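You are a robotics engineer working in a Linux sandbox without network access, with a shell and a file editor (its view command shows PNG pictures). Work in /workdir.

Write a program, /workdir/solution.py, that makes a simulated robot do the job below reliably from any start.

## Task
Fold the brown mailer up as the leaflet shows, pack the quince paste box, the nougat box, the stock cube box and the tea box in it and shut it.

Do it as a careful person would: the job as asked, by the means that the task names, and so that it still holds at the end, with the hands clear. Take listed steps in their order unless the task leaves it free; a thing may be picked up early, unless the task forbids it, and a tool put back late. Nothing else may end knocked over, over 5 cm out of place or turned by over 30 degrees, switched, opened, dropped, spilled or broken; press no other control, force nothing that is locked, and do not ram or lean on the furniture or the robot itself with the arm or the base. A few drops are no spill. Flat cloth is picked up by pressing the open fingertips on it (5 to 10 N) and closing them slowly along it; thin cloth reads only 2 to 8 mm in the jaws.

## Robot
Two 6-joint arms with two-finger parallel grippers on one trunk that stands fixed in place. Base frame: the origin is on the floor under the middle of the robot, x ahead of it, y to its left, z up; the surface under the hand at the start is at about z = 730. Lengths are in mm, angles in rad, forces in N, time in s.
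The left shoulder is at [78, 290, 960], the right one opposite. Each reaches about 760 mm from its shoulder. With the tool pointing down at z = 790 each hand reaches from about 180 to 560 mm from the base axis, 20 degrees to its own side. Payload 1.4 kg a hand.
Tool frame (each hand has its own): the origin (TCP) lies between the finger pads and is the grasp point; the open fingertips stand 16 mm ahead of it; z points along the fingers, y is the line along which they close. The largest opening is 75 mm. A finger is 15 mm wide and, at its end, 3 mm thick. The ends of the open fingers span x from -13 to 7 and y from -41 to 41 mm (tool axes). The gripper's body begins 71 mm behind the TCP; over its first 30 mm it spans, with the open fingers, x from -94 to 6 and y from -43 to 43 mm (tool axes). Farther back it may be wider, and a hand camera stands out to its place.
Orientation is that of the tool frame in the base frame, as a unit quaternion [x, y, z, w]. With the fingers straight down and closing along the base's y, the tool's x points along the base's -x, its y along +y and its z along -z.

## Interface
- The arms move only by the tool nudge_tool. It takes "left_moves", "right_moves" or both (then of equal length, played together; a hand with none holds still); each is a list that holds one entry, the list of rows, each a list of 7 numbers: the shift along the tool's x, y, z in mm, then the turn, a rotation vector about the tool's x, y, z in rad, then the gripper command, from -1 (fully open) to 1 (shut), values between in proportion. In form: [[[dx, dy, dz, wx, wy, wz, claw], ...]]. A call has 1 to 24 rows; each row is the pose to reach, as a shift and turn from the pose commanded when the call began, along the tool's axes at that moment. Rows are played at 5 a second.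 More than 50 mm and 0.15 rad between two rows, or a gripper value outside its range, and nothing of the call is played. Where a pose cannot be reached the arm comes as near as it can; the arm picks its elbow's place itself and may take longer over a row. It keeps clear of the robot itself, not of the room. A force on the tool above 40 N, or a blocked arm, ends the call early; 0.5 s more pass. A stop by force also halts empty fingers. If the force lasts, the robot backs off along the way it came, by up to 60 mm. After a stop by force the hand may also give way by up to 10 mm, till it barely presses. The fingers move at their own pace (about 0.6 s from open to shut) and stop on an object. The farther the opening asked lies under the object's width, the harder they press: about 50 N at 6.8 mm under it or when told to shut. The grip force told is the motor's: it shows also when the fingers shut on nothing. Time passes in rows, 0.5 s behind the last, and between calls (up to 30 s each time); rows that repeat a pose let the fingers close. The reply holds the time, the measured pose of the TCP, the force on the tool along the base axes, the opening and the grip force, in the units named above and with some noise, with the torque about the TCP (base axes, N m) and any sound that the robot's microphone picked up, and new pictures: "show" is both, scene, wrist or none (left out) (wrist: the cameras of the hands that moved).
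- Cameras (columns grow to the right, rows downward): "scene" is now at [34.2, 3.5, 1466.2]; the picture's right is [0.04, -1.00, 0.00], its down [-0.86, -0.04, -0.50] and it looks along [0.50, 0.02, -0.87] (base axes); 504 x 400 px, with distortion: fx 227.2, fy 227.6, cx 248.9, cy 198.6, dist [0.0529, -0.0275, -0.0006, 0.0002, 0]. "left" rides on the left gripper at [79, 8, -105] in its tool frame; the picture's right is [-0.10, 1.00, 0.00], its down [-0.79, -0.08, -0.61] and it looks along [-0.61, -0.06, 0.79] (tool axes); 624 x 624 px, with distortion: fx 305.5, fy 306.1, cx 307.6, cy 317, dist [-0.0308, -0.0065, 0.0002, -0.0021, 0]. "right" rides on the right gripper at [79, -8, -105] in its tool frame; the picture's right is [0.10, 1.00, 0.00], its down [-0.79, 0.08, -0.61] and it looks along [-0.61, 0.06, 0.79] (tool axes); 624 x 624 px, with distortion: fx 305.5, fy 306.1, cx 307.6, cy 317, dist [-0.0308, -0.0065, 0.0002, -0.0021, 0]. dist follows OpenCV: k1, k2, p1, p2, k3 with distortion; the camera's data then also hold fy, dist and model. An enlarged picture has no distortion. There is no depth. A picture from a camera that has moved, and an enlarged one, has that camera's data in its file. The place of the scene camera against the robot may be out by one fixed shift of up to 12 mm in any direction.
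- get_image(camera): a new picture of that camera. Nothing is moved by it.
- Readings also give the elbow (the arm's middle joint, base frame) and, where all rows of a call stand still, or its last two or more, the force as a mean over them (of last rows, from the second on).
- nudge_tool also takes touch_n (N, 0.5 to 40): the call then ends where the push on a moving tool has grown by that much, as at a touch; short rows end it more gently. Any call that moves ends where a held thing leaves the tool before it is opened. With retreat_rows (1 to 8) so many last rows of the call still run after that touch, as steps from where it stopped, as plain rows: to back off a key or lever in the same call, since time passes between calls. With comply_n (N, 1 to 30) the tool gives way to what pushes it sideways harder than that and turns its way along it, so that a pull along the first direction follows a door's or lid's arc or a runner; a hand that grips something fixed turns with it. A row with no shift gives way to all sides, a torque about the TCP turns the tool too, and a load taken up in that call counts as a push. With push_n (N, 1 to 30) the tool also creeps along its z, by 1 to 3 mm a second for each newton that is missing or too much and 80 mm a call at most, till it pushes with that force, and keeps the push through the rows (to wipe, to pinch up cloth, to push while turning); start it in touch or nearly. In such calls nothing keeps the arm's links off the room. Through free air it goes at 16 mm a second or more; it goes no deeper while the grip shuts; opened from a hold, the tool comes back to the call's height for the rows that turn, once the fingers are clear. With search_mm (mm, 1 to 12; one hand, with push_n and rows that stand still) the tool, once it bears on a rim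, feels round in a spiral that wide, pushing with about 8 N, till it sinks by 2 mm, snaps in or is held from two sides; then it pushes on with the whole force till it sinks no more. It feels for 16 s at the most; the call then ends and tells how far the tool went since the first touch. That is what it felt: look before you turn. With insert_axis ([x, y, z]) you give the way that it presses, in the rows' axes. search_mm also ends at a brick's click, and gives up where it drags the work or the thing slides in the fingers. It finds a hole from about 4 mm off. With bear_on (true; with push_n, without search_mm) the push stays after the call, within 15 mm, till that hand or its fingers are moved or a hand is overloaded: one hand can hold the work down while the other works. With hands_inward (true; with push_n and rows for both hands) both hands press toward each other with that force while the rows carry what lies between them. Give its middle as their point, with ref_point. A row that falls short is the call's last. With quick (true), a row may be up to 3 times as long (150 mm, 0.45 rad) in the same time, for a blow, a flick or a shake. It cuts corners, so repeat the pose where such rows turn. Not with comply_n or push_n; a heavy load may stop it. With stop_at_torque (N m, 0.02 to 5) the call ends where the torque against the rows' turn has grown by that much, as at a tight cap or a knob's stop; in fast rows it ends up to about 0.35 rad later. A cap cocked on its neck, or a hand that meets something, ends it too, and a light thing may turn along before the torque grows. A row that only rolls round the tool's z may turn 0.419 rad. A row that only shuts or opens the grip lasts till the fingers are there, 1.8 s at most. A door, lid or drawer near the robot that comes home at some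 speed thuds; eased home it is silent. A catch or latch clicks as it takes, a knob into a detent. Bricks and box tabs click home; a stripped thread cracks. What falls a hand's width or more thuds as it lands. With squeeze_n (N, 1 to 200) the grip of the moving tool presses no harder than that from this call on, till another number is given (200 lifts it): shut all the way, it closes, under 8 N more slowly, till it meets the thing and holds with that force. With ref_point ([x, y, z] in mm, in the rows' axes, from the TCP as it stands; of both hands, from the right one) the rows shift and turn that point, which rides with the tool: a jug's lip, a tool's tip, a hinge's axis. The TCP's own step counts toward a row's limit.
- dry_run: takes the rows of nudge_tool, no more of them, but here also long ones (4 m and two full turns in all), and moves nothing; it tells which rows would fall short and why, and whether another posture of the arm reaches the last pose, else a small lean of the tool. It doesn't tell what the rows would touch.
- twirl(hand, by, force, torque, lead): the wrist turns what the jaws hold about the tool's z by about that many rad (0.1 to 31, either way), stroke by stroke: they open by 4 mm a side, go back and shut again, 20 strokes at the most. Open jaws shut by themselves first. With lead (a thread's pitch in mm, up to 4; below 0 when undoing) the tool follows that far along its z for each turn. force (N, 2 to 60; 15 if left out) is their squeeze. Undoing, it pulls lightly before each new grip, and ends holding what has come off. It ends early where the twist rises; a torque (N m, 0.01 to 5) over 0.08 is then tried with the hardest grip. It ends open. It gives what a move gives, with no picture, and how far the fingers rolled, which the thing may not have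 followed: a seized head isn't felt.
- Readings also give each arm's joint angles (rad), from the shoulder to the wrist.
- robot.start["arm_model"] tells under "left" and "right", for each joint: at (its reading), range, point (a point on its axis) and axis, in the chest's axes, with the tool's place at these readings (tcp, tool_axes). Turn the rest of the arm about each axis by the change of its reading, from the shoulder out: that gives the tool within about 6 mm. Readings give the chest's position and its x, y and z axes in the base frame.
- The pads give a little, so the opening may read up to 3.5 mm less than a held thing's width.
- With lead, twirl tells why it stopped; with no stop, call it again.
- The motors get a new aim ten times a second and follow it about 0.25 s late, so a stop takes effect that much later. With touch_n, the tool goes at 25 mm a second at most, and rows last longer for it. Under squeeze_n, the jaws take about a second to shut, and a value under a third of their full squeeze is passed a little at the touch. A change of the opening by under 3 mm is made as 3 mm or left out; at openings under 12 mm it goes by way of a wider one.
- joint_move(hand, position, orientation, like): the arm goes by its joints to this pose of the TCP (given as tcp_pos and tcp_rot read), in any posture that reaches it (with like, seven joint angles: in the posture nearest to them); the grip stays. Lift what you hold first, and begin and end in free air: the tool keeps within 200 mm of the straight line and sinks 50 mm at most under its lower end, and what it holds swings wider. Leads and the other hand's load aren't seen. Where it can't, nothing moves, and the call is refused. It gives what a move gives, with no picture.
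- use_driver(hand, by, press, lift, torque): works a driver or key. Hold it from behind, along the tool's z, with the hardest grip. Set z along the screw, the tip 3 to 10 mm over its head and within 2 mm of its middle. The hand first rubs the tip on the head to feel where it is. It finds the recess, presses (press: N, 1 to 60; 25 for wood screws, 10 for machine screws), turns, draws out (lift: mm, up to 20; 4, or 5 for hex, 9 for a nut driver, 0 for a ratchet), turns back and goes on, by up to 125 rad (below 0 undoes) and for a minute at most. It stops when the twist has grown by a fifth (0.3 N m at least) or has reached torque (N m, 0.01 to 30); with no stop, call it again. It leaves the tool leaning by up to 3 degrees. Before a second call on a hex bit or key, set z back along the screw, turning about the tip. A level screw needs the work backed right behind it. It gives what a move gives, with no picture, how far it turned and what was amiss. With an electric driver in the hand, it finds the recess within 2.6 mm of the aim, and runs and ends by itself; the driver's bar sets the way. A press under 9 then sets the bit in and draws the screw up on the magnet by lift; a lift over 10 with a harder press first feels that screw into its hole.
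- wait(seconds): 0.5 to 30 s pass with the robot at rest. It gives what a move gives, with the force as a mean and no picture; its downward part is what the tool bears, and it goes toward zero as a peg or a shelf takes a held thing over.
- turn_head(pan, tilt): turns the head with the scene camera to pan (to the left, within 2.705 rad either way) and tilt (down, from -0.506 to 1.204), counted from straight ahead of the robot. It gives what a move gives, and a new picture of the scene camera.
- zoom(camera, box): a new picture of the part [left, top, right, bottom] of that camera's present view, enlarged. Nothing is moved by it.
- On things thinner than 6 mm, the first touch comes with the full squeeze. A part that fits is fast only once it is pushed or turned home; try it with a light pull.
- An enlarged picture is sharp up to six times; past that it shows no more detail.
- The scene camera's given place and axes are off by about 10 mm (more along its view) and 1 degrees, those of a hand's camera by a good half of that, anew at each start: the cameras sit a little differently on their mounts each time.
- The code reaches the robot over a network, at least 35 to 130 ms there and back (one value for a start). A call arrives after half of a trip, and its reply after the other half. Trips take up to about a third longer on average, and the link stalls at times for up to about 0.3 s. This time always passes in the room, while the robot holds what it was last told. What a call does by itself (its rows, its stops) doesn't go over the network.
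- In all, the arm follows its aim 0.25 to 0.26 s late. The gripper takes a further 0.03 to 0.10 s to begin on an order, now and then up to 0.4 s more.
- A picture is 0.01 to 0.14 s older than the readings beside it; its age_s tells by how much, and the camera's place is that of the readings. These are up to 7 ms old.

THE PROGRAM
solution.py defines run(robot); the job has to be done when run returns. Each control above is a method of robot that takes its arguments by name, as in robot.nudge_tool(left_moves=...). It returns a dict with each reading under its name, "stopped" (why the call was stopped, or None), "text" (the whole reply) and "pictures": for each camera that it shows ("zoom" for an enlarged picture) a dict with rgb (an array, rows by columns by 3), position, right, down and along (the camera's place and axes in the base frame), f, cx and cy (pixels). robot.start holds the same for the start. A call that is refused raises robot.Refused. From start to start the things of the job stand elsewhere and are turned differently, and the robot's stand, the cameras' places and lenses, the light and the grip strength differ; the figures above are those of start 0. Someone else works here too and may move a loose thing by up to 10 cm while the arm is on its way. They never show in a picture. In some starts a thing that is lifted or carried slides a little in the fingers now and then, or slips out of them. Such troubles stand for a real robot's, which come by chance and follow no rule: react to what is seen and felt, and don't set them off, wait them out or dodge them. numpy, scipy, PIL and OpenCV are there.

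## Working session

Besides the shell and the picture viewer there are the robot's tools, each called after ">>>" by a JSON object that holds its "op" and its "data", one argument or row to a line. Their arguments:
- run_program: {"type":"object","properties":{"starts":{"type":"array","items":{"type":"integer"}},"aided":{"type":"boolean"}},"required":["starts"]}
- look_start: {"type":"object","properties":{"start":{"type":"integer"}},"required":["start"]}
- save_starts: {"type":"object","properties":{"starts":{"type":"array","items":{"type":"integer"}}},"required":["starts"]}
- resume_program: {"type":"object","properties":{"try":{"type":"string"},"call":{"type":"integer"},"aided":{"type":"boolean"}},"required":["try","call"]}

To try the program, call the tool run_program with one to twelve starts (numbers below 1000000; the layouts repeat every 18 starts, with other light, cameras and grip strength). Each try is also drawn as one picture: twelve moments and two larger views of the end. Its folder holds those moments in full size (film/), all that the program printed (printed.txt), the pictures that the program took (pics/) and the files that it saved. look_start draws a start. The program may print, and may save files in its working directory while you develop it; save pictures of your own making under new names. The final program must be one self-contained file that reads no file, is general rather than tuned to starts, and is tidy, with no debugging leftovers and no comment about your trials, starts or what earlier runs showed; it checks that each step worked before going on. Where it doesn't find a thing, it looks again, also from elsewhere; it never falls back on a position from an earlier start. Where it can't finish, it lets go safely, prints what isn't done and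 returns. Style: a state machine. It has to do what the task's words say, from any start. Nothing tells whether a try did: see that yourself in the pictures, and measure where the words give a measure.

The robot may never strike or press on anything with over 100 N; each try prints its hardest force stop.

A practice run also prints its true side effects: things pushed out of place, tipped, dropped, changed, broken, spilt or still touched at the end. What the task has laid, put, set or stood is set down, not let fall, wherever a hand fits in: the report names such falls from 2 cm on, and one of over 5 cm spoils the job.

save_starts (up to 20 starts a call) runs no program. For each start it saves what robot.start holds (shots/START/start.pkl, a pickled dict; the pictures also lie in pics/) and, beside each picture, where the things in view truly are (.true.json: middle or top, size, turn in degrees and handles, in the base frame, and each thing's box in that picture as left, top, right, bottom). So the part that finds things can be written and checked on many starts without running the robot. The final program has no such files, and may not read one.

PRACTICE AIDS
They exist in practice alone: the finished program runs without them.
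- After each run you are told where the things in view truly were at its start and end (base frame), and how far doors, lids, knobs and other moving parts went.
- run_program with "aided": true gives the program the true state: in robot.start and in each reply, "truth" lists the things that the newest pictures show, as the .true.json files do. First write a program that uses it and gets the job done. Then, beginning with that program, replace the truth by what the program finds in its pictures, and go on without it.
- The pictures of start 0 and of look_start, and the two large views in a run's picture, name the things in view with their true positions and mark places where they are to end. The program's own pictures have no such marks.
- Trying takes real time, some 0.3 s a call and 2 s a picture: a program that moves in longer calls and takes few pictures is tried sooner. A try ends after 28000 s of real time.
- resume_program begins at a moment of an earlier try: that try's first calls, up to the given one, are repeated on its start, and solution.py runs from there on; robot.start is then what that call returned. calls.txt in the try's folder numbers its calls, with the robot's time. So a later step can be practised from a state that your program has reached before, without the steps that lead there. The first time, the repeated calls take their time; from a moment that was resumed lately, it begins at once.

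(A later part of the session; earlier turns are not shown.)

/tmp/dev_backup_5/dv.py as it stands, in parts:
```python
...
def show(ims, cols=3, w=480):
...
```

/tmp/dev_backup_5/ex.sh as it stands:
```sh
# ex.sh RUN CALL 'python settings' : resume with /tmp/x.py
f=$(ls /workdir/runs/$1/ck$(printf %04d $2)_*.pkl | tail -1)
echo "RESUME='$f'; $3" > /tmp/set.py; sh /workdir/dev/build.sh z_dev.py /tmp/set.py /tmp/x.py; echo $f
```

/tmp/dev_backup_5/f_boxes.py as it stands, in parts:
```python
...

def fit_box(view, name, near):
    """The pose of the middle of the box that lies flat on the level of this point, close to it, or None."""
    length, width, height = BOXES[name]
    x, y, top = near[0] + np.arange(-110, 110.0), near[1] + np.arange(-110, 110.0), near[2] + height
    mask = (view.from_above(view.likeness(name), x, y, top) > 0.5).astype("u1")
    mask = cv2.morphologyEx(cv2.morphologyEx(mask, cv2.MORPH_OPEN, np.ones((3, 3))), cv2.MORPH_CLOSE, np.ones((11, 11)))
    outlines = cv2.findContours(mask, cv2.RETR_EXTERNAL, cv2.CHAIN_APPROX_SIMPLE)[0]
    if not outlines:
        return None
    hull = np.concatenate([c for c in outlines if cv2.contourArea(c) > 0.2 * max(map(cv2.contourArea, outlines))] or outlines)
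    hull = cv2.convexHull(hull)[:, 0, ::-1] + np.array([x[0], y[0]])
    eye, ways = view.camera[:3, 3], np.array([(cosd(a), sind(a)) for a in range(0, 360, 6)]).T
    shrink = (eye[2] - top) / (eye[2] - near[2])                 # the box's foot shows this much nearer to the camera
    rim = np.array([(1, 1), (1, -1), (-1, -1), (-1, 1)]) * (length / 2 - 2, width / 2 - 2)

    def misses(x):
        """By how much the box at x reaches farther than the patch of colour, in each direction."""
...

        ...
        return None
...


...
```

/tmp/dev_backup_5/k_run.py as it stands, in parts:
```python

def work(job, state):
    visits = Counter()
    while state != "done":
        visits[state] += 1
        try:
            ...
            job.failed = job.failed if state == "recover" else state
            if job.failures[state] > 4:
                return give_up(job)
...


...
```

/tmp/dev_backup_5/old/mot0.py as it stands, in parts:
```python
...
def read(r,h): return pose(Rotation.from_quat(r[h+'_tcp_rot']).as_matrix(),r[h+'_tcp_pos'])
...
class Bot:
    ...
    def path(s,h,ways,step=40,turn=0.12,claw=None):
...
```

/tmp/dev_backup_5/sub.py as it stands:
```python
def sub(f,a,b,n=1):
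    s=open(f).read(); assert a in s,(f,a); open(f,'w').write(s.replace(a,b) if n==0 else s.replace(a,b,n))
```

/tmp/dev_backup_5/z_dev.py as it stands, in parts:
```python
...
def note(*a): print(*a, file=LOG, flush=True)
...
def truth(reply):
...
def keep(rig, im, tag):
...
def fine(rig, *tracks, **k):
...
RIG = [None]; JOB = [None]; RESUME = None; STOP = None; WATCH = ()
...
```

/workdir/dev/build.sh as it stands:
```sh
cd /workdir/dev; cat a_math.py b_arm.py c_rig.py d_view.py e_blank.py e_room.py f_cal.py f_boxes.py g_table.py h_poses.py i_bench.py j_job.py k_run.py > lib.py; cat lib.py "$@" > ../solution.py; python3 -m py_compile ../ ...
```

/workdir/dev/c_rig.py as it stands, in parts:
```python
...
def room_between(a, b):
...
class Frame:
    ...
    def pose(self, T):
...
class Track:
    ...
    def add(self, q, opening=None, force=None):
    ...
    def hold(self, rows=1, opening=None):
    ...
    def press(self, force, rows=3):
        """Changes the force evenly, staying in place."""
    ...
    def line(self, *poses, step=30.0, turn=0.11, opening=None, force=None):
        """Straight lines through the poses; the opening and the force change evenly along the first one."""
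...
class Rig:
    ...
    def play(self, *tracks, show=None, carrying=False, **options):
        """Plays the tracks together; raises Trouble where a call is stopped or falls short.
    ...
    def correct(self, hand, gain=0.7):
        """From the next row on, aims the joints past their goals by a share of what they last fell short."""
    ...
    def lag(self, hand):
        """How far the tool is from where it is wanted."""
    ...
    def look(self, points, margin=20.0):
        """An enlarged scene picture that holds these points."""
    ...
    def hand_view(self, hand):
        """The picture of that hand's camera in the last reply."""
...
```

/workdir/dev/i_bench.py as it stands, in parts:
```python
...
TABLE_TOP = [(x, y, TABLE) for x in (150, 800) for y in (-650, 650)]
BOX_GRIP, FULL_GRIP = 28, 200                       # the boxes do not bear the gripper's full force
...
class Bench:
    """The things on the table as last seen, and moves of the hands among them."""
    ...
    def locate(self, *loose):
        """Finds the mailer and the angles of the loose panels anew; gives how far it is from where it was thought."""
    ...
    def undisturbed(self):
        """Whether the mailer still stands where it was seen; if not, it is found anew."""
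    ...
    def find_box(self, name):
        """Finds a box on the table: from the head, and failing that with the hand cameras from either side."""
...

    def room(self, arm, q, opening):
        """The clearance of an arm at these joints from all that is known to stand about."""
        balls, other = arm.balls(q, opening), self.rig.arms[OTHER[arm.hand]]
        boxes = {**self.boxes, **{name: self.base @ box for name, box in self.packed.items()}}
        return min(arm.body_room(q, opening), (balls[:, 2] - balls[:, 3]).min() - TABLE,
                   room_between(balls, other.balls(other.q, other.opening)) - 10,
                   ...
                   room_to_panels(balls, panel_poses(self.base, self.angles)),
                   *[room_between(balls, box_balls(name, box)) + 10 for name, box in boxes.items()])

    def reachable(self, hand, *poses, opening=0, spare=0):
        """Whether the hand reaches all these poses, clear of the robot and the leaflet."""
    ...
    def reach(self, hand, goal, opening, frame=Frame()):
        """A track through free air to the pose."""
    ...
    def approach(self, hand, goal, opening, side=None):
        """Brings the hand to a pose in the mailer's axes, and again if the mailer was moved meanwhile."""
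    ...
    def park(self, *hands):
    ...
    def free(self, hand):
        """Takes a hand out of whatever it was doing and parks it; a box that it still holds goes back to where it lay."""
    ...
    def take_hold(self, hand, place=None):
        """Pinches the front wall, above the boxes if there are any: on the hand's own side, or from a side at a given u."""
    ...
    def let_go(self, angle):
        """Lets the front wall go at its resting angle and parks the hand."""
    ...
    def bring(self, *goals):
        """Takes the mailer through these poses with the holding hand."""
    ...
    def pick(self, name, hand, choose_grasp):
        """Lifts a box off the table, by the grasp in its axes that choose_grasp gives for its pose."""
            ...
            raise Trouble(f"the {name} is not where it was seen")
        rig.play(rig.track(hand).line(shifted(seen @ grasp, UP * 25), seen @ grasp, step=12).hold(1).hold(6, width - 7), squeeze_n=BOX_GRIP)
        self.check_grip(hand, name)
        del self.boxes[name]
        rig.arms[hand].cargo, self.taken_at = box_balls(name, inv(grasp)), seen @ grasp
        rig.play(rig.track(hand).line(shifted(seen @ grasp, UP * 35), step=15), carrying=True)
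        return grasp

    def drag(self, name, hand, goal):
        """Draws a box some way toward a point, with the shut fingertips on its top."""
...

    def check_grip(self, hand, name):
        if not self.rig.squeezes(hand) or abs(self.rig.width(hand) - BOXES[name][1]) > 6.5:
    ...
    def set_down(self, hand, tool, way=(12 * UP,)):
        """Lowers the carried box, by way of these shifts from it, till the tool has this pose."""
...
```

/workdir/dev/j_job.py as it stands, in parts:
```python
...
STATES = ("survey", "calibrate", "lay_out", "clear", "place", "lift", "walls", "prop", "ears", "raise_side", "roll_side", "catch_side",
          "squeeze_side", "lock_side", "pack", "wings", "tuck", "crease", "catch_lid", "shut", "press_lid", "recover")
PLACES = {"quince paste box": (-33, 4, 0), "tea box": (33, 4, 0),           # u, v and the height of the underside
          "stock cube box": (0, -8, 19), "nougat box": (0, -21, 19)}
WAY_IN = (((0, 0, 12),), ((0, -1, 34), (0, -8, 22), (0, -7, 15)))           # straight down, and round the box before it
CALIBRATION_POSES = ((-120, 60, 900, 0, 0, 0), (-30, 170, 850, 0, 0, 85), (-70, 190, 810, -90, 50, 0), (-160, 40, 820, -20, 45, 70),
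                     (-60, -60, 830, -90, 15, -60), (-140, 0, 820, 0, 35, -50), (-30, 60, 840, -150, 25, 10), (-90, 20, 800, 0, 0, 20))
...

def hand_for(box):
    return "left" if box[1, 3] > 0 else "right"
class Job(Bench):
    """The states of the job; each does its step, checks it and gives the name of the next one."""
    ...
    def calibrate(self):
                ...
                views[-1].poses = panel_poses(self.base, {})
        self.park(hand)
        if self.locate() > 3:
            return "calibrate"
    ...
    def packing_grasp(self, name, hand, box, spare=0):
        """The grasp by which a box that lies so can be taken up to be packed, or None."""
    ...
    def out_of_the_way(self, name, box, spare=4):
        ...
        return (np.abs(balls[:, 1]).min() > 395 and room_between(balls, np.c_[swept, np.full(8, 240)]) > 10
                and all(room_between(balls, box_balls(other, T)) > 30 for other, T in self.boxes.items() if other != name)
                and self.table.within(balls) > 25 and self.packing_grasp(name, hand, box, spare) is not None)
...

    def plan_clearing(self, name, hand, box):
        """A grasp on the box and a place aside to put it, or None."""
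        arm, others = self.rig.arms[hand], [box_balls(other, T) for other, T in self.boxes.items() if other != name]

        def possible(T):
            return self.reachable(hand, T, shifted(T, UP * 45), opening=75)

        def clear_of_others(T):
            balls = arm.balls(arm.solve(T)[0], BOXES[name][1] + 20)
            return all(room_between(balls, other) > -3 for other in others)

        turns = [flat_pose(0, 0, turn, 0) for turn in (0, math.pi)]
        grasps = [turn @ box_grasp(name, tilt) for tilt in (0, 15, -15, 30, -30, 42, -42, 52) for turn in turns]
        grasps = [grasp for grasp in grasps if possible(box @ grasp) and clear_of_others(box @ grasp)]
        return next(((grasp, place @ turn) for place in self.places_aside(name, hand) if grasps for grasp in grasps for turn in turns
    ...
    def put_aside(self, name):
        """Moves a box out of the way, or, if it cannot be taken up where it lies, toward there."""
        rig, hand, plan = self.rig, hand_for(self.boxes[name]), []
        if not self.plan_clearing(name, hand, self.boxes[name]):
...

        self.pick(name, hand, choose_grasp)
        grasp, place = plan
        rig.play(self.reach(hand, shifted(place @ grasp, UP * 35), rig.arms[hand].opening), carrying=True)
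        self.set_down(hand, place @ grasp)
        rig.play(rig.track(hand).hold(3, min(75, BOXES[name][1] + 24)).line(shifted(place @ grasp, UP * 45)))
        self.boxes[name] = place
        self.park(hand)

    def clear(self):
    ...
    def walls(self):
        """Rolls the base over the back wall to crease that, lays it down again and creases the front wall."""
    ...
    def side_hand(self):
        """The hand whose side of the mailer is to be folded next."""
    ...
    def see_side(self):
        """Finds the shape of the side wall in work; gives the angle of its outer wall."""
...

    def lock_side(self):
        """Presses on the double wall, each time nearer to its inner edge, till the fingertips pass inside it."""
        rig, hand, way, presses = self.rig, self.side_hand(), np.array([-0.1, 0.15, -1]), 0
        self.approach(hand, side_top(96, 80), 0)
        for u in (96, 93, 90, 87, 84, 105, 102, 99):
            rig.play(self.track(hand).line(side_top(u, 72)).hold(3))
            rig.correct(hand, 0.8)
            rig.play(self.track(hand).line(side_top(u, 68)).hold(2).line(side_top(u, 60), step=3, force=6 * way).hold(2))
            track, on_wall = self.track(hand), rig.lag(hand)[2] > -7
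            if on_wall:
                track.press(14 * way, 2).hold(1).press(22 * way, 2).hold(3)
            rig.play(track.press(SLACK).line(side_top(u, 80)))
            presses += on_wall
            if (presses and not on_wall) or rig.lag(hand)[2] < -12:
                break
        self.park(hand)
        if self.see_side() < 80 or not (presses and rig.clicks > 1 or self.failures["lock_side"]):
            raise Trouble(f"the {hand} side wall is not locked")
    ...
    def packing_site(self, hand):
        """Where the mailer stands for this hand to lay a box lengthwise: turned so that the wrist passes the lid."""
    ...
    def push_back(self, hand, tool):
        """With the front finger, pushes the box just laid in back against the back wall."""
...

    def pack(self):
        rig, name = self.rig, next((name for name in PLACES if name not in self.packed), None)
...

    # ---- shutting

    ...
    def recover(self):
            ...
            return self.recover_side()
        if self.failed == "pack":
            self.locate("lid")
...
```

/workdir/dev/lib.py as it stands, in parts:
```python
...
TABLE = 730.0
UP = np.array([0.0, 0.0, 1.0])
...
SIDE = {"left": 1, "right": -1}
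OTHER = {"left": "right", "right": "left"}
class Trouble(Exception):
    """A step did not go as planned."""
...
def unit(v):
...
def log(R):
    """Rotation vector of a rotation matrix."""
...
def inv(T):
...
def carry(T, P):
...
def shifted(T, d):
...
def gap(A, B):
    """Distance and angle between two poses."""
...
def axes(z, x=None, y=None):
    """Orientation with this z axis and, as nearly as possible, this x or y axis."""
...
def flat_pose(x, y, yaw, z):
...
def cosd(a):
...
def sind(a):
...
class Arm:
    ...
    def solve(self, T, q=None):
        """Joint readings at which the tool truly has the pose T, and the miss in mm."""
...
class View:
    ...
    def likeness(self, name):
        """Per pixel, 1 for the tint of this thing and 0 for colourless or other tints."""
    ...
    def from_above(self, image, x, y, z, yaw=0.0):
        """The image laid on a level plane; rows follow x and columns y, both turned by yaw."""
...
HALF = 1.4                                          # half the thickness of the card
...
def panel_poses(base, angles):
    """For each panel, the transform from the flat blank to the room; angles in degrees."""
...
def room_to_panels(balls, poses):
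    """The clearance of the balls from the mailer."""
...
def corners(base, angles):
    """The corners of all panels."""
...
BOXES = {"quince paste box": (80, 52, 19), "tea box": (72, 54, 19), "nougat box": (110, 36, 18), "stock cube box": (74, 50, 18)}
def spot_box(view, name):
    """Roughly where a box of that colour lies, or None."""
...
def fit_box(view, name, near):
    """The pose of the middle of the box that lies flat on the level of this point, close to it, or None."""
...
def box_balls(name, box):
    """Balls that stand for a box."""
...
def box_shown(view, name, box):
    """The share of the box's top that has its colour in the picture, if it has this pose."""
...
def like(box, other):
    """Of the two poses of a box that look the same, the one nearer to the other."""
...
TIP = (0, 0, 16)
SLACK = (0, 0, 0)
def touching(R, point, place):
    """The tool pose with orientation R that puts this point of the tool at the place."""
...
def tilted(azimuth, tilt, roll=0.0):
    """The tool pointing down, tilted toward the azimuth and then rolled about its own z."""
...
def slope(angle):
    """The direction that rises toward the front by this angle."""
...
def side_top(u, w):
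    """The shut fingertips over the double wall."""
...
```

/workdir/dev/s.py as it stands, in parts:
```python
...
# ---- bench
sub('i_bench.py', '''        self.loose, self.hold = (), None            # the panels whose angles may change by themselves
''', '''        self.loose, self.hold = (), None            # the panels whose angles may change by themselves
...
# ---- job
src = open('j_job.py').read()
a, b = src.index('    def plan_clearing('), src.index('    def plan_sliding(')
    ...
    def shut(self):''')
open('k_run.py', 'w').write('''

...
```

```bash
cd /workdir/dev; cat > /tmp/e.py <<'E'
from sub import sub
import re
# lock_side: no full press on the inner edge
s = open('j_job.py').read()
a = s.index('    def lock_side(self):'); b = s.index('        self.park(hand)\n        if self.see_side() < 80 or not (presses')
s = s[:a] + '''    def lock_side(self):
        """Presses on the double wall, each time nearer to its inner edge, till the fingertips feel that edge."""
        rig, hand, way, heights = self.rig, self.side_hand(), np.array([-0.1, 0.15, -1]), []
        self.approach(hand, side_top(96, 80), 0)
        for u in (96, 93, 90, 87, 84, 105, 102, 99):
            rig.play(self.track(hand).line(side_top(u, 72)).hold(3))
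            rig.correct(hand, 0.8)
            rig.play(self.track(hand).line(side_top(u, 68)).hold(2).line(side_top(u, 60), step=3, force=6 * way).hold(2))
            track, height = self.track(hand), rig.lag(hand)[2]
            on_top = height > max(heights, default=-5) - 2
            if on_top:
                track.press(14 * way, 2).hold(1).press(22 * way, 2).hold(3)
                heights.append(height)
            rig.play(track.press(SLACK).line(side_top(u, 80)))
            if (heights and not on_top) or rig.lag(hand)[2] < -12:
                break
''' + s[b:].replace('not (presses and', 'not (heights and', 1)
open('j_job.py', 'w').write(s)

sub('i_bench.py', '''    def room(self, arm, q, opening):
        """The clearance of an arm at these joints from all that is known to stand about."""
        balls, other = arm.balls(q, opening), self.rig.arms[OTHER[arm.hand]]
        boxes = {**self.boxes, **{name: self.base @ box for name, box in self.packed.items()}}
''', '''    def look_down(self, hand, point):
        """A picture of the hand's camera from straight above a point."""
        ways = [np.array([cosd(azimuth), -SIDE[hand] * sind(azimuth), 0]) for azimuth in (120, 150, 90, 180)]
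        goals = [touching(axes(way * sind(20) - UP * cosd(20), x=way), self.rig.arms[hand].lens[:3, 3], (*point[:2], TABLE + 320))
                 for way in ways]
        self.rig.play(self.reach(hand, next((T for T in goals if self.reachable(hand, T)), goals[0]), 75).hold(2), show="wrist")
        return self.rig.hand_view(hand)

    def other_boxes(self, but=None):
        """The balls of each box whose place is known, but for this one."""
        boxes = {**self.boxes, **{name: self.base @ box for name, box in self.packed.items()}}
        return [box_balls(name, box) for name, box in boxes.items() if name != but]

    def fits(self, hand, T, opening, name):
        """Whether the hand has room at this pose, where it works on a box."""
        arm = self.rig.arms[hand]
        balls = arm.balls(arm.solve(T)[0], opening)
        rooms = [room_between(balls, other) for other in self.other_boxes(name)]
        return min(room_to_panels(balls, panel_poses(self.base, self.angles)), *rooms, 0) > -3

    def room(self, arm, q, opening):
        """The clearance of an arm at these joints from all that is known to stand about."""
        balls, other = arm.balls(q, opening), self.rig.arms[OTHER[arm.hand]]
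''')
sub('i_bench.py', '''*[room_between(balls, box_balls(name, box)) + 10 for name, box in boxes.items()])''', '''*[room_between(balls, box) + 10 for box in self.other_boxes()])''')
sub('i_bench.py', '''        rig.play(rig.track(hand).line(shifted(seen @ grasp, UP * 25), seen @ grasp, step=12).hold(1).hold(6, width - 7), squeeze_n=BOX_GRIP)
        self.check_grip(hand, name)
        del self.boxes[name]
        rig.arms[hand].cargo, self.taken_at = box_balls(name, inv(grasp)), seen @ grasp
        rig.play(rig.track(hand).line(shifted(seen @ grasp, UP * 35), step=15), carrying=True)
        return grasp
''', '''        self.take_up(name, hand, grasp)
        return grasp

    def take_up(self, name, hand, grasp):
        """Comes down on a box from close above it, grips it and lifts it."""
        rig, tool = self.rig, self.boxes[name] @ grasp
        track = rig.track(hand).line(shifted(tool, UP * 25), tool, step=12).hold(1)
        rig.play(track.hold(6, BOXES[name][1] - 7), squeeze_n=BOX_GRIP)
        self.check_grip(hand, name)
        del self.boxes[name]
        rig.arms[hand].cargo, self.taken_at = box_balls(name, inv(grasp)), tool
        rig.play(rig.track(hand).line(shifted(tool, UP * 35), step=15), carrying=True)

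    def lay_down(self, name, hand, grasp, place):
        """Lays the carried box on the table and parks the hand."""
        rig, tool = self.rig, place @ grasp
        rig.play(self.reach(hand, shifted(tool, UP * 35), rig.arms[hand].opening), carrying=True)
        self.set_down(hand, tool)
        rig.play(rig.track(hand).hold(3, min(75, BOXES[name][1] + 24)).line(shifted(tool, UP * 45)))
        self.boxes[name] = place
        self.park(hand)
''')
s = open('i_bench.py').read()
a = s.index('    def drag('); b = s.index('    def check_grip')
s = s[:a] + '''    def drag(self, name, hand, goal, above=35):
        """Draws a box some way toward a point, with the shut fingertips on its top."""
        top = carry(self.boxes[name], (0, 0, BOXES[name][2] / 2))
        way = np.r_[goal[:2] - top[:2], 0]
        way *= min(1, 80 / np.linalg.norm(way))
        x, y, _ = top - self.rig.arms[hand].points[0]
        starts = [touching(tilted(math.degrees(math.atan2(y, x)), tilt, roll), TIP, top + UP * 5 * abs(sind(tilt)))
                  for roll in (0, 45, -45, 90, -90) for tilt in (0, 25, -25, 45, -45, 58)]
        start = next((T for T in starts if self.reachable(hand, *[shifted(T, d + UP * h) for d in (0, way) for h in (0, above)])
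                      and all(self.fits(hand, shifted(T, d), 0, name) for d in (0, way))), None)
        if start is None:
            raise Trouble(f"the {name} is out of reach")
        track = self.reach(hand, shifted(start, UP * above), 0).line(shifted(start, UP * 8), step=8).line(start, step=3).press(-5 * UP)
        self.rig.play(track.line(shifted(start, way), step=6).hold(2).press(SLACK).line(shifted(start, way + UP * above)))
        self.boxes[name] = shifted(self.boxes[name], way)
        self.park(hand)

''' + s[b:]
open('i_bench.py', 'w').write(s)

sub('j_job.py', '''    def plan_clearing(self, name, hand, box):
        """A grasp on the box and a place aside to put it, or None."""
        arm, others = self.rig.arms[hand], [box_balls(other, T) for other, T in self.boxes.items() if other != name]

        def possible(T):
            return self.reachable(hand, T, shifted(T, UP * 45), opening=75)

        def clear_of_others(T):
            balls = arm.balls(arm.solve(T)[0], BOXES[name][1] + 20)
            return all(room_between(balls, other) > -3 for other in others)

''', '''    def plan_clearing(self, name, hand, box, play=20):
        """A grasp on the box, for fingers that are open wider than it by so much play, and a place aside to put it, or None."""
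        def possible(T):
            return self.reachable(hand, T, shifted(T, UP * 45), opening=75)

''')
sub('j_job.py', 'if possible(box @ grasp) and clear_of_others(box @ grasp)]', 'if possible(box @ grasp) and self.fits(hand, box @ grasp, BOXES[name][1] + play, name)]')
sub('j_job.py', '''        self.pick(name, hand, choose_grasp)
        grasp, place = plan
        rig.play(self.reach(hand, shifted(place @ grasp, UP * 35), rig.arms[hand].opening), carrying=True)
        self.set_down(hand, place @ grasp)
        rig.play(rig.track(hand).hold(3, min(75, BOXES[name][1] + 24)).line(shifted(place @ grasp, UP * 45)))
        self.boxes[name] = place
        self.park(hand)
''', '''        self.pick(name, hand, choose_grasp)
        self.lay_down(name, hand, *plan)
''')
sub('j_job.py', 'rig, hand, plan = self.rig, hand_for(self.boxes[name]), []', 'hand, plan = hand_for(self.boxes[name]), []')
sub('j_job.py', 'and all(room_between(balls, box_balls(other, T)) > 30 for other, T in self.boxes.items() if other != name)', 'and all(room_between(balls, other) > 30 for other in self.other_boxes(name))')
sub('j_job.py', '"pack", "wings"', '"pack", "rescue", "wings"')
sub('j_job.py', '''PLACES = {"quince paste box": (-33, 4, 0), "tea box": (33, 4, 0),           # u, v and the height of the underside
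          "stock cube box": (0, -8, 19), "nougat box": (0, -21, 19)}
''', '''PLACES = {"quince paste box": (-33, 4, 0), "tea box": (33, 4, 0),           # u, v and the height of the underside
          "stock cube box": (0, 28, 19), "nougat box": (0, -21, 19)}
SHORT_OF_PLACE = {"stock cube box": 36}             # so near to the lid there is no room for the hand
''')
sub('j_job.py', '''def hand_for(box):''', '''def place_of(name):
    """The pose of a packed box in the mailer's axes."""
    u, v, w = PLACES[name]
    return flat_pose(u, v, 0 if w else math.pi / 2, HALF + w + BOXES[name][2] / 2)


def hand_for(box):''')
s = open('j_job.py').read()
a = s.index('    def pack(self):'); b = s.index('    # ---- shutting')
s = s[:a] + '''    def next_box(self):
        return next((name for name in PLACES if name not in self.packed), None)

    def off_walls(self, point):
        """The way to a point from the nearest one within the mailer's walls."""
        u, v, _ = carry(inv(self.base), point)
        return self.base[:3, :2] @ (u - np.clip(u, -95, 95), v - np.clip(v, -56.5, 56.5))

    def pack(self):
        rig, name = self.rig, self.next_box()
        if name is None:
            return "wings"
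        self.locate("lid")
        near = spot_box(rig.look(TABLE_TOP), name)
        if np.linalg.norm(self.off_walls(near)) < 75 if near is not None else name not in self.boxes:
            return "rescue"
        self.find_box(name)
        hand, w = hand_for(self.boxes[name]), PLACES[name][2]
        if self.packing_grasp(name, hand, self.boxes[name], 2) is None:
            self.put_aside(name)
            return "pack"
        distance, angle = gap(self.base, self.packing_site(hand))
        if (w and angle > 0.12) or distance > 30:
            self.take_hold(hand)
            self.bring(self.packing_site(hand))
            self.let_go(89)
            self.locate("lid")

        def choose_grasp(box):
            grasp = self.packing_grasp(name, hand, box)
            if grasp is None:
                raise Trouble(f"no grasp is found on the {name}")
            return grasp

        self.lay_in(name, hand, self.pick(name, hand, choose_grasp))
        self.locate("lid")
        if box_shown(rig.look(corners(self.base, self.angles)), name, self.base @ self.packed[name]) < 0.5:
            del self.packed[name]
            raise Trouble(f"the {name} does not lie in its place")
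        return "pack"

    def lay_in(self, name, hand, grasp):
        """Lays the carried box into the mailer and parks the hand."""
        rig, w = self.rig, PLACES[name][2]
        tail, place = -SIDE[hand] * U if w else slope(0), shifted(place_of(name), (0, -SHORT_OF_PLACE.get(name, 0), 0))
        tool = min((place @ flat_pose(0, 0, turn, 0) @ grasp for turn in (0, math.pi)), key=lambda T: T[:3, 2] @ tail)
        for _ in range(3):
            rig.play(self.reach(hand, shifted(self.base @ tool, UP * (72 - w)), rig.arms[hand].opening).hold(1), carrying=True)
            self.check_grip(hand, name)
            if self.undisturbed():
                break
        tool = self.base @ tool
        rig.play(rig.track(hand).line(shifted(tool, UP * (72 - w)), step=8), carrying=True)
        self.set_down(hand, tool, np.array(WAY_IN[name == "nougat box"]) @ self.base[:3, :3].T)
        rig.play(rig.track(hand).hold(3, BOXES[name][1] + 5))
        if name in SHORT_OF_PLACE:
            self.push_back(hand, tool)
        else:
            rig.play(rig.track(hand).line(shifted(tool, UP * (75 - w)), step=12))
        self.packed[name] = place_of(name)
        self.park(hand)

    def rescue(self):
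        """Takes a box that has fallen into the mailer or against it aside again, or draws it to where it lies flat and free."""
        rig, name, pulled = self.rig, self.next_box(), self.base[:3, 3]
        near = spot_box(rig.look(TABLE_TOP), name)
        near = self.base[:3, 3] if near is None else near
        hands = sorted(SIDE, key=lambda hand: -SIDE[hand] * near[1])
        view = self.look_down(hands[0], near)
        self.park(hands[0])
        near = spot_box(view, name)
        if near is None:
            self.find_box(name)
            return "pack"
        outward, (_, width, height) = self.off_walls(near), BOXES[name]
        if not outward.any():
            under = [top for *at, top, _ in np.concatenate([np.zeros((0, 4)), *self.other_boxes(name)]) if math.dist(at, near[:2]) < 15]
            near[2] = max(under, default=0) + 9.5 if under else TABLE + 2 * HALF
        box, place = fit_box(view, name, near), self.base @ place_of(name)
        self.boxes[name] = pose(None, near + UP * height / 2) if box is None else box
        if box is not None and max(np.divide(gap(like(box, place), place), (8, 0.15))) < 1:
            self.packed[name] = inv(self.base) @ self.boxes.pop(name)
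            return "pack"
        for hand in hands if box is not None and self.failures["rescue"] % 2 == 0 else ():
            plan = self.plan_clearing(name, hand, box, 10)
            if plan:
                rig.play(self.reach(hand, shifted(box @ plan[0], UP * 60), width + 12).hold(2))
                self.take_up(name, hand, plan[0])
                self.lay_down(name, hand, *plan)
                return "pack"
        self.drag(name, hands[0], near + 80 * unit(outward) if outward.any() else place[:3, 3], 85)
        return "pack"

''' + s[b:]
s = s.replace('''if self.failed == "pack":''', '''if self.failed in ("pack", "rescue"):''').replace('rig, name, pulled = self.rig, self.next_box(), self.base[:3, 3]', 'rig, name = self.rig, self.next_box()')
open('j_job.py', 'w').write(s)
sub('k_run.py', 'if job.failures[state] > 4:', 'if job.failures[state] > PATIENCE:')
sub('k_run.py', '''

def work(''', '''

# ---------------------------------------------------------------- the state machine

PATIENCE = 4                                        # how often a state may fail


def work(''')
E
PYTHONPATH=. python3 /tmp/e.py; cat > /tmp/x.py <<'E'
PATIENCE = 8
_lay_in = Job.lay_in
def lay_in(self, name, hand, grasp):
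    if DROPS.get(name):
        d = DROPS[name].pop(0); rig, w = self.rig, PLACES[name][2]
        tail, place = -SIDE[hand] * U if w else slope(0), shifted(place_of(name), (0, -SHORT_OF_PLACE.get(name, 0), 0))
        tool = self.base @ min((place @ flat_pose(0, 0, turn, 0) @ grasp for turn in (0, math.pi)), key=lambda T: T[:3, 2] @ tail)
        arm = rig.arms[hand]; track = self.reach(hand, shifted(tool, UP * (72 - w)), arm.opening)
        Q = np.array([r[0] for r in track.rows]); t = np.linspace(0, len(Q) - 1, 200); fine = np.array([np.interp(t, np.arange(len(Q)), c) for c in Q.T]).T
        i = next(i for i, q in enumerate(fine) if np.linalg.norm((arm.tool(q) - tool)[:2, 3]) <= d + 1)
        track.rows = track.rows[:int(t[i]) + 1]; track.add(fine[i]).hold(1).hold(3, BOXES[name][1] + 14)
        rig.play(track); arm.cargo = np.zeros((0, 4))
        raise Trouble(f'injected drop {d}')
    return _lay_in(self, name, hand, grasp)
Job.lay_in = lay_in
_look_down = Bench.look_down
def look_down(self, hand, point):
    v = _look_down(self, hand, point); keep(self.rig, v.rgb.copy(), 'down'); return v
Bench.look_down = look_down
Q_, T_, S_, N_ = PLACES
DROPS = dict(zip(PLACES, DR))
E
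python3 sm.py 151 | grep -o "^151_start[0-9]*\|pack:[0-9,]*" | paste - - | head -3; sh ex.sh 151_start203 239 "STOP='wings'; DR=[[20],[60],[40],[110]]"
```

```text
151_start200	pack:267,282,297,312,336
151_start201	pack:211,226,241,256,280
151_start202	pack:252,267,282,297,321
/workdir/runs/151_start203/ck0239_pack.pkl
```

>>> {"op": "resume_program", "data": {
  "try": "151_start203",
  "call": 239,
  "aided": true
}}

```text
start 203: the program ran to its end; ended at 1012 s after 234 calls; force stops 1, the hardest at 40 N; side effects: ob quince was dropped, not set down; quince paste box was let fall 10 cm into its place; picture: runs/153_start203/film.png
truly, at the start (base frame, mm): brown mailer middle [449.0, 87.0, 731.0], turned -104.0 degrees; quince paste box middle [547.0, 339.0, 739.0], turned -42.0 degrees; brown mailer inside top [452.0, 86.0, 733.0], turned -104.0 degrees; nougat box middle [398.0, -339.0, 739.0], turned -148.0 degrees; stock cube box middle [327.0, 262.0, 739.0], turned -69.0 degrees; tea box middle [538.0, -157.0, 739.0], turned -119.0 degrees; brown mailer front wall middle [366.0, 107.0, 731.0], turned to 0.0 degrees (shut 90.0, open 0.0); brown mailer left front ear middle [396.0, 223.0, 731.0], turned to -0.0 degrees (shut 90.0, open 0.0); brown mailer right inner wall middle [403.0, -98.0, 731.0], turned to 0.0 degrees (shut 90.0, open 0.0); brown mailer left outer wall middle [479.0, 210.0, 731.0], turned to -0.0 degrees (shut 90.0, open 0.0); brown mailer right front ear middle [338.0, -10.0, 731.0], turned to -0.0 degrees (shut 90.0, open 0.0); brown mailer right wall top middle [410.0, -68.0, 731.0], turned to 0.0 degrees (shut 90.0, open 0.0); brown mailer left wall top middle [487.0, 241.0, 731.0], turned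 to 0.0 degrees (shut 90.0, open 0.0); brown mailer right outer wall middle [418.0, -37.0, 731.0], turned to -0.0 degrees (shut 90.0, open 0.0); brown mailer left inner wall middle [494.0, 271.0, 731.0], turned to 0.0 degrees (shut 90.0, open 0.0); brown mailer back wall middle [531.0, 66.0, 731.0], turned to -0.0 degrees (shut 90.0, open 0.0)
truly, at the end (base frame, mm): brown mailer middle [382.0, -87.0, 731.0], turned -79.0 degrees; quince paste box middle [377.0, -27.0, 742.0], turned 12.0 degrees; brown mailer inside top [386.0, -86.0, 733.0], turned -79.0 degrees; nougat box middle [566.0, -437.0, 739.0], turned 180.0 degrees; stock cube box middle [472.0, 436.0, 739.0], turned 180.0 degrees; tea box middle [413.0, -161.0, 760.0], turned -167.0 degrees; brown mailer right lid wing middle [461.0, -181.0, 844.0], turned to -1.1 degrees (shut 90.0, open 0.0); brown mailer right wall top middle [401.0, -180.0, 789.0], turned to 88.6 degrees (shut 90.0, open 0.0); brown mailer right outer wall middle [402.0, -184.0, 760.0], turned to 89.5 degrees (shut 90.0, open 0.0); brown mailer right inner wall middle [401.0, -177.0, 761.0], turned to 90.6 degrees (shut 90.0, open 0.0); brown mailer tuck flap middle [441.0, -75.0, 923.0], turned to 0.1 degrees (shut 90.0, open 0.0); brown mailer front wall middle [327.0, -98.0, 760.0], turned to 89.3 degrees (shut 90.0, open 0.0); brown mailer lid middle [439.0, -76.0, 843.0], turned to -0.5 degrees (shut 90.0, open 0.0)
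truly, parts that move: brown mailer front wall turns from 90 (shut) to 0 (open) degrees: 0 at the start, 0 to 90.4 on the way, 89.3 at the end; brown mailer left front ear turns from 90 (shut) to 0 (open) degrees: -0 at the start, -0 to 89.5 on the way, 89.5 at the end; brown mailer right inner wall turns from 90 (shut) to 0 (open) degrees: 0 at the start, 0 to 95.6 on the way, 90.6 at the end; brown mailer left outer wall turns from 90 (shut) to 0 (open) degrees: -0 at the start, -0 to 89.5 on the way, 89.5 at the end; brown mailer right front ear turns from 90 (shut) to 0 (open) degrees: -0 at the start, -0 to 89.5 on the way, 89.5 at the end; brown mailer right wall top turns from 90 (shut) to 0 (open) degrees: 0 at the start, 0 to 94.6 on the way, 88.6 at the end; brown mailer left wall top turns from 90 (shut) to 0 (open) degrees: 0 at the start, 0 to 92.7 on the way, 91.6 at the end; brown mailer right outer wall turns from 90 (shut) to 0 (open) degrees: -0 at the start, -0 to 90.4 on the way, 89.5 at the end
!! 247 pack injected drop 20 pack:1991,lay_in:2451
pack: injected drop 20
!! 291 pack injected drop 60 pack:1991,lay_in:2451
pack: injected drop 60
pack: the step does not come to an end
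pack: the step does not come to an end
pack: the step does not come to an end
pack: the step does not come to an end
pack: the step does not come to an end
pack: the step does not come to an end
pack: the step does not come to an end
Not done: the step 'pack' and those after it.
```

```bash
cd /workdir/dev; grep -v "agree\|locate\|park\|free" ../runs/153_start203/log.txt | cut -c1-170 | head -70; ls ../runs/153_start203/*.jpg | grep -i "down\|FAIL" | head; python3 - <<'E'
import glob, sys
sys.path.insert(0,'/workdir/dev')
from dv import *
fs = sorted(glob.glob('/workdir/runs/153_start203/k*_down.jpg'))[:6]
ims = [np.array(Image.open(f))[:320] for f in fs]
show(ims, 3, 400)
E
```

```text
== pack call 239 t=0 cpu=0
[243]   fit_box quince paste box (array([351.9, 437.4, 739.5]), 179.6) | true [355.0, 439.0, 739.0] 0.0 0
[244]   pick l:9 w=74.8/0 lag=[-3 -1 -1] F=[0 0 1]
[244]   fit_box quince paste box (array([350.2, 433.6, 739.5]), -0.5) | true [355.0, 439.0, 739.0] 0.0 0
[245]   take_up l:12 w=51.6/25 lag=[ 0 -4 -2] F=[ 0 -1  0]
[246]   take_up l:3 w=51.6/26 lag=[ 1 -5 -3] F=[ 0  2 -4]
[247]   lay_in l:23 w=65.6/0 lag=[ 1 -1  0] F=[-1 -1  0]
!! pack Trouble('injected drop 20') pack:1991,lay_in:2451
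[248] FAIL [425.0, -5.0, 731.0] -63.0 0 back=90 front=90 Lbe=90 Lfe=90 Linner=87 Louter=90 Ltop=92
== recover call 248 t=529 cpu=2
== pack call 255 t=539 cpu=3
== rescue call 257 t=539 cpu=3
[259]   look_down l:15 w=74.8/0 lag=[2 1 4] F=[-2 -1 -1]
[260]   fit_box quince paste box (array([398.5,  10.4, 742.3]), 27.0) | true [400.0, 12.0, 742.0] 27.0 0
[261]   rescue l:20 w=63.6/0 lag=[ 0 -1  0] F=[0 0 1]
[262]   take_up l:13 w=51.6/26 lag=[ 0 -1  0] F=[-2  0  3]
[263]   take_up l:3 w=51.6/26 lag=[-4  0 -5] F=[ 0  0 -2]
[264]   lay_down l:21 w=51.2/26 lag=[ 0 -5 -3] F=[0 1 0]
[265]   set_down l:8 w=51.2/26 lag=[-1 -1  5] F=[ 1 -4 10]
[266]   lay_down l:5 w=75.0/0 lag=[-1 -1  1] F=[ 0  0 -1]
== pack call 267 t=571 cpu=6
[271]   fit_box quince paste box (array([351.5, 437.4, 739.5]), -0.7) | true [355.0, 439.0, 739.0] -1.0 0
[272]   pick l:9 w=75.0/0 lag=[ 1 -2 -3] F=[0 0 1]
[272]   fit_box quince paste box (array([349.9, 433.6, 739.5]), -0.6) | true [355.0, 439.0, 739.0] -1.0 0
[273]   take_up l:12 w=51.6/26 lag=[ 0 -2 -3] F=[ 1 -1  2]
[274]   take_up l:3 w=51.6/26 lag=[ 0 -2 -1] F=[ 0  2 -3]
[275]   lay_in l:21 w=51.6/26 lag=[-2 -1 -2] F=[-1  0 -1]
[277]   lay_in l:1 w=51.6/25 lag=[-2 -1 -2] F=[ 0  0 -1]
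[278]   set_down l:12 w=51.6/26 lag=[-5 -2 -2] F=[0 0 0]
[279]   lay_in l:3 w=56.8/0 lag=[-5 -3 -2] F=[-1  0  1]
[280]   lay_in l:7 w=56.8/0 lag=[-1 -1 -3] F=[ 0  0 -1]
== pack call 283 t=598 cpu=8
[287]   fit_box tea box (array([ 426.7, -438.3,  739.5]), -0.1) | true [428.0, -438.0, 739.0] 180.0 0
[288]   pick r:10 w=75.0/0 lag=[ 0  0 -1] F=[ 0 -1  1]
[288]   fit_box tea box (array([ 419.5, -433.7,  739.5]), 179.4) | true [428.0, -438.0, 739.0] 180.0 0
[289]   take_up r:12 w=52.2/24 lag=[-2 -1 -2] F=[0 0 1]
[290]   take_up r:3 w=52.2/25 lag=[ 1  0 -2] F=[ 3  2 -2]
[291]   lay_in r:16 w=68.2/0 lag=[0 0 0] F=[ 0 -3  0]
!! pack Trouble('injected drop 60') pack:1991,lay_in:2451
[292] FAIL [413.0, -13.0, 731.0] -62.0 0 back=90 front=90 Linner=87 Ltop=92 Rinner=91 Router=90 Rtop=88
== recover call 292 t=612 cpu=9
== pack call 299 t=621 cpu=9
== rescue call 301 t=621 cpu=9
[303]   look_down r:17 w=75.0/0 lag=[1 3 1] F=[1 0 1]
[304]   fit_box tea box None | true [464.0, -93.0, 800.0] -157.0 2
[306]   drag r:48 w=0.0/40 lag=[ 1 -2 -2] F=[-1  1 -2]
== pack call 307 t=646 cpu=10
== rescue call 309 t=646 cpu=10
[311]   look_down r:17 w=74.8/0 lag=[0 2 1] F=[-1 -2  1]
[312]   fit_box tea box None | true [466.0, -96.0, 760.0] -153.0 90
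[314]   drag r:45 w=0.0/41 lag=[ 0 -2  0] F=[ 0  0 -2]
== pack call 315 t=669 cpu=11
== rescue call 317 t=669 cpu=12
[319]   look_down r:17 w=74.6/0 lag=[ 1  0 -1] F=[ 0 -2 -1]
[320]   fit_box tea box None | true [461.0, -98.0, 760.0] -155.0 90
[322]   drag r:45 w=0.0/40 lag=[ 4 -2 -2] F=[ 1  0 -2]
== pack call 323 t=692 cpu=12
== rescue call 325 t=692 cpu=13
[327]   look_down r:17 w=74.6/0 lag=[1 2 1] F=[ 0 -1 -1]
[328]   fit_box tea box None | true [458.0, -100.0, 760.0] -153.0 90
[330]   drag r:44 w=0.0/38 lag=[ 3 -3  0] F=[ 0 -1 -1]
== pack call 331 t=715 cpu=13
== rescue call 333 t=715 cpu=14
[335]   look_down r:17 w=75.0/0 lag=[-2  0  0] F=[-1 -3  0]
[336]   fit_box tea box None | true [454.0, -105.0, 760.0] -155.0 90
[338]   drag r:44 w=0.0/39 lag=[ 0  2 -3] F=[ 0  0 -2]
== pack call 339 t=738 cpu=15
== rescue call 341 t=738 cpu=15
[343]   look_down r:17 w=75.0/0 lag=[0 3 1] F=[-1 -3  0]
[344]   fit_box tea box None | true [446.0, -111.0, 760.0] -159.0 90
../runs/153_start203/k0259_down.jpg
../runs/153_start203/k0303_down.jpg
../runs/153_start203/k0311_down.jpg
../runs/153_start203/k0319_down.jpg
../runs/153_start203/k0327_down.jpg
../runs/153_start203/k0335_down.jpg
../runs/153_start203/k0343_down.jpg
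../runs/153_start203/k0351_down.jpg
../runs/153_start203/k0359_down.jpg
../runs/153_start203/k0367_down.jpg
```

View /tmp/m.png

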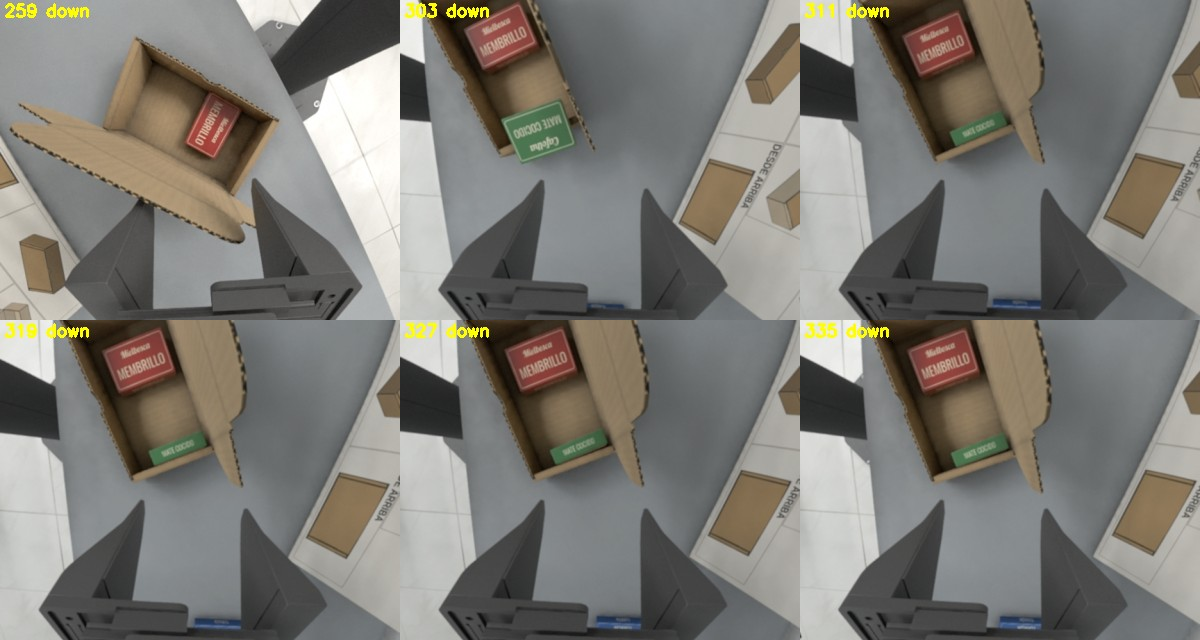

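```bash
cd /workdir/dev; cat > /tmp/e.py <<'E'
from sub import sub
sub('f_boxes.py', '''def fit_box(view, name, near):''', '''def spot_top(views, name, near):
    """The middle of the upper face of a box that may lie anyhow, from two pictures taken side by side above it, or None."""
    x, y, masks = near[0] + np.arange(-110, 110.0), near[1] + np.arange(-110, 110.0), [view.likeness(name) for view in views]
    best = (0.2, None)
    for z in TABLE + np.arange(18, 100, 2):
        plans = [view.from_above(mask, x, y, z) for view, mask in zip(views, masks)]
        a, b = (plan - cv2.GaussianBlur(plan, (0, 0), 4) for plan in plans)
        match, (i, j) = (a * b).sum() / (np.linalg.norm(a) * np.linalg.norm(b) + 1), np.nonzero(plans[0] * plans[1] > 0.5)
        if match > best[0] and len(i) > 150:
            best = match, np.array([x[i].mean(), y[j].mean(), z])
    return best[1]


def fit_box(view, name, near):''')
s = open('j_job.py').read()
a = s.index('    def rescue(self):'); b = s.index('    # ---- shutting')
s = s[:a] + '''    def rescue(self):
        """Takes a box that has fallen into the mailer or against it aside again, or draws it to where it lies flat and free."""
        rig, name = self.rig, self.next_box()
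        near, (_, width, height) = spot_box(rig.look(TABLE_TOP), name), BOXES[name]
        u, v, _ = (0, 0, 0) if near is None else carry(inv(self.base), near)
        hands = list(SIDE)[::1 if u < 0 else -1]
        views = [self.look_down(hands[0], carry(self.base, (u + step, min(v, 15), 0))) for step in (-40, 40)]
        self.park(hands[0])
        top = spot_top(views, name, carry(self.base, (u, v, 0)))
        if top is None:
            self.find_box(name)
            return "pack"
        box, place = fit_box(views[0], name, top - UP * height), self.base @ place_of(name)
        self.boxes[name] = pose(None, top - UP * height / 2) if box is None else box
        if box is not None and max(np.divide(gap(like(box, place), place), (8, 0.15))) < 1:
            self.packed[name] = inv(self.base) @ self.boxes.pop(name)
            return "pack"
        for hand in hands if box is not None and self.failures["rescue"] % 2 == 0 else ():
            plan = self.plan_clearing(name, hand, box, 10)
            if plan:
                rig.play(self.reach(hand, shifted(box @ plan[0], UP * 60), width + 12).hold(2))
                self.take_up(name, hand, plan[0])
                self.lay_down(name, hand, *plan)
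                return "pack"
        outward = self.off_walls(top)
        self.drag(name, hands[0], top + 80 * unit(outward) if outward.any() else place[:3, 3], max(35, TABLE + 95 - top[2]))
        return "pack"

''' + s[b:]
open('j_job.py', 'w').write(s)
E
PYTHONPATH=. python3 /tmp/e.py; cat >> /tmp/x.py <<'E'
_spot_top = spot_top
def spot_top(views, name, near):
    r = _spot_top(views, name, near); t = truth(RIG[0].robot.last)[0].get(name, {}); note('   spot_top', r, None if r is None else carry(inv(JOB[0].base), r), '| true', t.get('centre'), t.get('yaw'), t.get('tilt')); return r
E
sh ex.sh 153_start203 283 "STOP='wings'; DR=[[],[60],[60],[110]]"
cat > rs.sh <<'E'
d=$(ls -d /workdir/runs/*/ | tail -1); echo $d
grep "^== \(resc\|wings\)\|^!!\|spot_top\|fit_box.*None\|drag\|take_up.:1[0-9]\|set_down\|<" $d/log.txt | grep -v "^== resc" | cut -c1-150
python3 - $d <<'P'
import sys; sys.path.insert(0,'/workdir/dev')
from dv import *
fs = sorted(glob.glob(sys.argv[1] + 'k*_down.jpg'))[::2][:8]
if fs: show([np.array(Image.open(f))[:240, 50:350] for f in fs], 4, 300)
P
E
```

```text
/workdir/runs/153_start203/ck0283_pack.pkl
```

>>> {"op": "resume_program", "data": {
  "try": "153_start203",
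  "call": 283,
  "aided": true
}}

```text
start 203: the program ran to its end; ended at 840 s after 164 calls; force stops 0; side effects: ob quince was dropped, not set down; quince paste box was let fall 10 cm into its place; picture: runs/154_start203/film.png
truly, at the start (base frame, mm): brown mailer middle [449.0, 87.0, 731.0], turned -104.0 degrees; quince paste box middle [547.0, 339.0, 739.0], turned -42.0 degrees; brown mailer inside top [452.0, 86.0, 733.0], turned -104.0 degrees; nougat box middle [398.0, -339.0, 739.0], turned -148.0 degrees; stock cube box middle [327.0, 262.0, 739.0], turned -69.0 degrees; tea box middle [538.0, -157.0, 739.0], turned -119.0 degrees; brown mailer front wall middle [366.0, 107.0, 731.0], turned to 0.0 degrees (shut 90.0, open 0.0); brown mailer left front ear middle [396.0, 223.0, 731.0], turned to -0.0 degrees (shut 90.0, open 0.0); brown mailer right inner wall middle [403.0, -98.0, 731.0], turned to 0.0 degrees (shut 90.0, open 0.0); brown mailer left outer wall middle [479.0, 210.0, 731.0], turned to -0.0 degrees (shut 90.0, open 0.0); brown mailer right front ear middle [338.0, -10.0, 731.0], turned to -0.0 degrees (shut 90.0, open 0.0); brown mailer right wall top middle [410.0, -68.0, 731.0], turned to 0.0 degrees (shut 90.0, open 0.0); brown mailer left wall top middle [487.0, 241.0, 731.0], turned to 0.0 degrees (shut 90.0, open 0.0); brown mailer right outer wall middle [418.0, -37.0, 731.0], turned to -0.0 degrees (shut 90.0, open 0.0); brown mailer left inner wall middle [494.0, 271.0, 731.0], turned to 0.0 degrees (shut 90.0, open 0.0); brown mailer back wall middle [531.0, 66.0, 731.0], turned to -0.0 degrees (shut 90.0, open 0.0)
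truly, at the end (base frame, mm): brown mailer middle [413.0, -13.0, 731.0], turned -62.0 degrees; quince paste box middle [398.0, 22.0, 742.0], turned 27.0 degrees; brown mailer inside top [417.0, -11.0, 733.0], turned -62.0 degrees; nougat box middle [566.0, -437.0, 739.0], turned 180.0 degrees; stock cube box middle [468.0, 425.0, 739.0], turned 179.0 degrees; tea box middle [441.0, -37.0, 742.0], turned -152.0 degrees; brown mailer left lid wing middle [414.0, 109.0, 844.0], turned to -1.0 degrees (shut 90.0, open 0.0); brown mailer left wall top middle [369.0, 71.0, 788.0], turned to 92.5 degrees (shut 90.0, open 0.0); brown mailer right wall top middle [458.0, -97.0, 789.0], turned to 88.4 degrees (shut 90.0, open 0.0)
truly, parts that move: brown mailer front wall turns from 90 (shut) to 0 (open) degrees: 0 at the start, 0 to 90.2 on the way, 90.2 at the end; brown mailer left front ear turns from 90 (shut) to 0 (open) degrees: -0 at the start, -0 to -0 on the way, -0 at the end; brown mailer right inner wall turns from 90 (shut) to 0 (open) degrees: 0 at the start, 0 to 90.9 on the way, 90.9 at the end; brown mailer left outer wall turns from 90 (shut) to 0 (open) degrees: -0 at the start, -0 to 89.5 on the way, 89.5 at the end; brown mailer right front ear turns from 90 (shut) to 0 (open) degrees: -0 at the start, -0 to -0 on the way, -0 at the end; brown mailer right wall top turns from 90 (shut) to 0 (open) degrees: 0 at the start, 0 to 88.4 on the way, 88.4 at the end; brown mailer left wall top turns from 90 (shut) to 0 (open) degrees: 0 at the start, 0 to 92.5 on the way, 92.5 at the end; brown mailer right outer wall turns from 90 (shut) to 0 (open) degrees: -0 at the start, -0 to 89.5 on the way, 89.5 at the end
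!! 291 pack injected drop 60 pack:2004,lay_in:2461
pack: injected drop 60
!! 335 pack the left hand finds no free way to [401. -12. 827.] pack:2004,lay_in:2456,reach:1353
pack: the left hand finds no free way to [401. -12. 827.]
!! 352 pack the left hand finds no free way to [401. -12. 827.] pack:2004,lay_in:2462,lay_in:2017,reach:1353
pack: the left hand finds no free way to [401. -12. 827.]
!! 369 pack the left hand finds no free way to [401. -12. 827.] pack:2004,lay_in:2462,lay_in:2017,reach:1353
pack: the left hand finds no free way to [401. -12. 827.]
!! 386 pack the left hand finds no free way to [401. -12. 827.] pack:2004,lay_in:2462,lay_in:2017,reach:1353
pack: the left hand finds no free way to [401. -12. 827.]
!! 403 pack the left hand finds no free way to [401. -12. 827.] pack:2004,lay_in:2462,lay_in:2017,reach:1353
pack: the left hand finds no free way to [401. -12. 827.]
!! 420 pack the left hand finds no free way to [401. -12. 827.] pack:2004,lay_in:2462,lay_in:2017,reach:1353
pack: the left hand finds no free way to [401. -12. 827.]
!! 437 pack the left hand finds no free way to [401. -12. 827.] pack:2004,lay_in:2462,lay_in:2017,reach:1353
pack: the left hand finds no free way to [401. -12. 827.]
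Not done: the step 'pack' and those after it.
```

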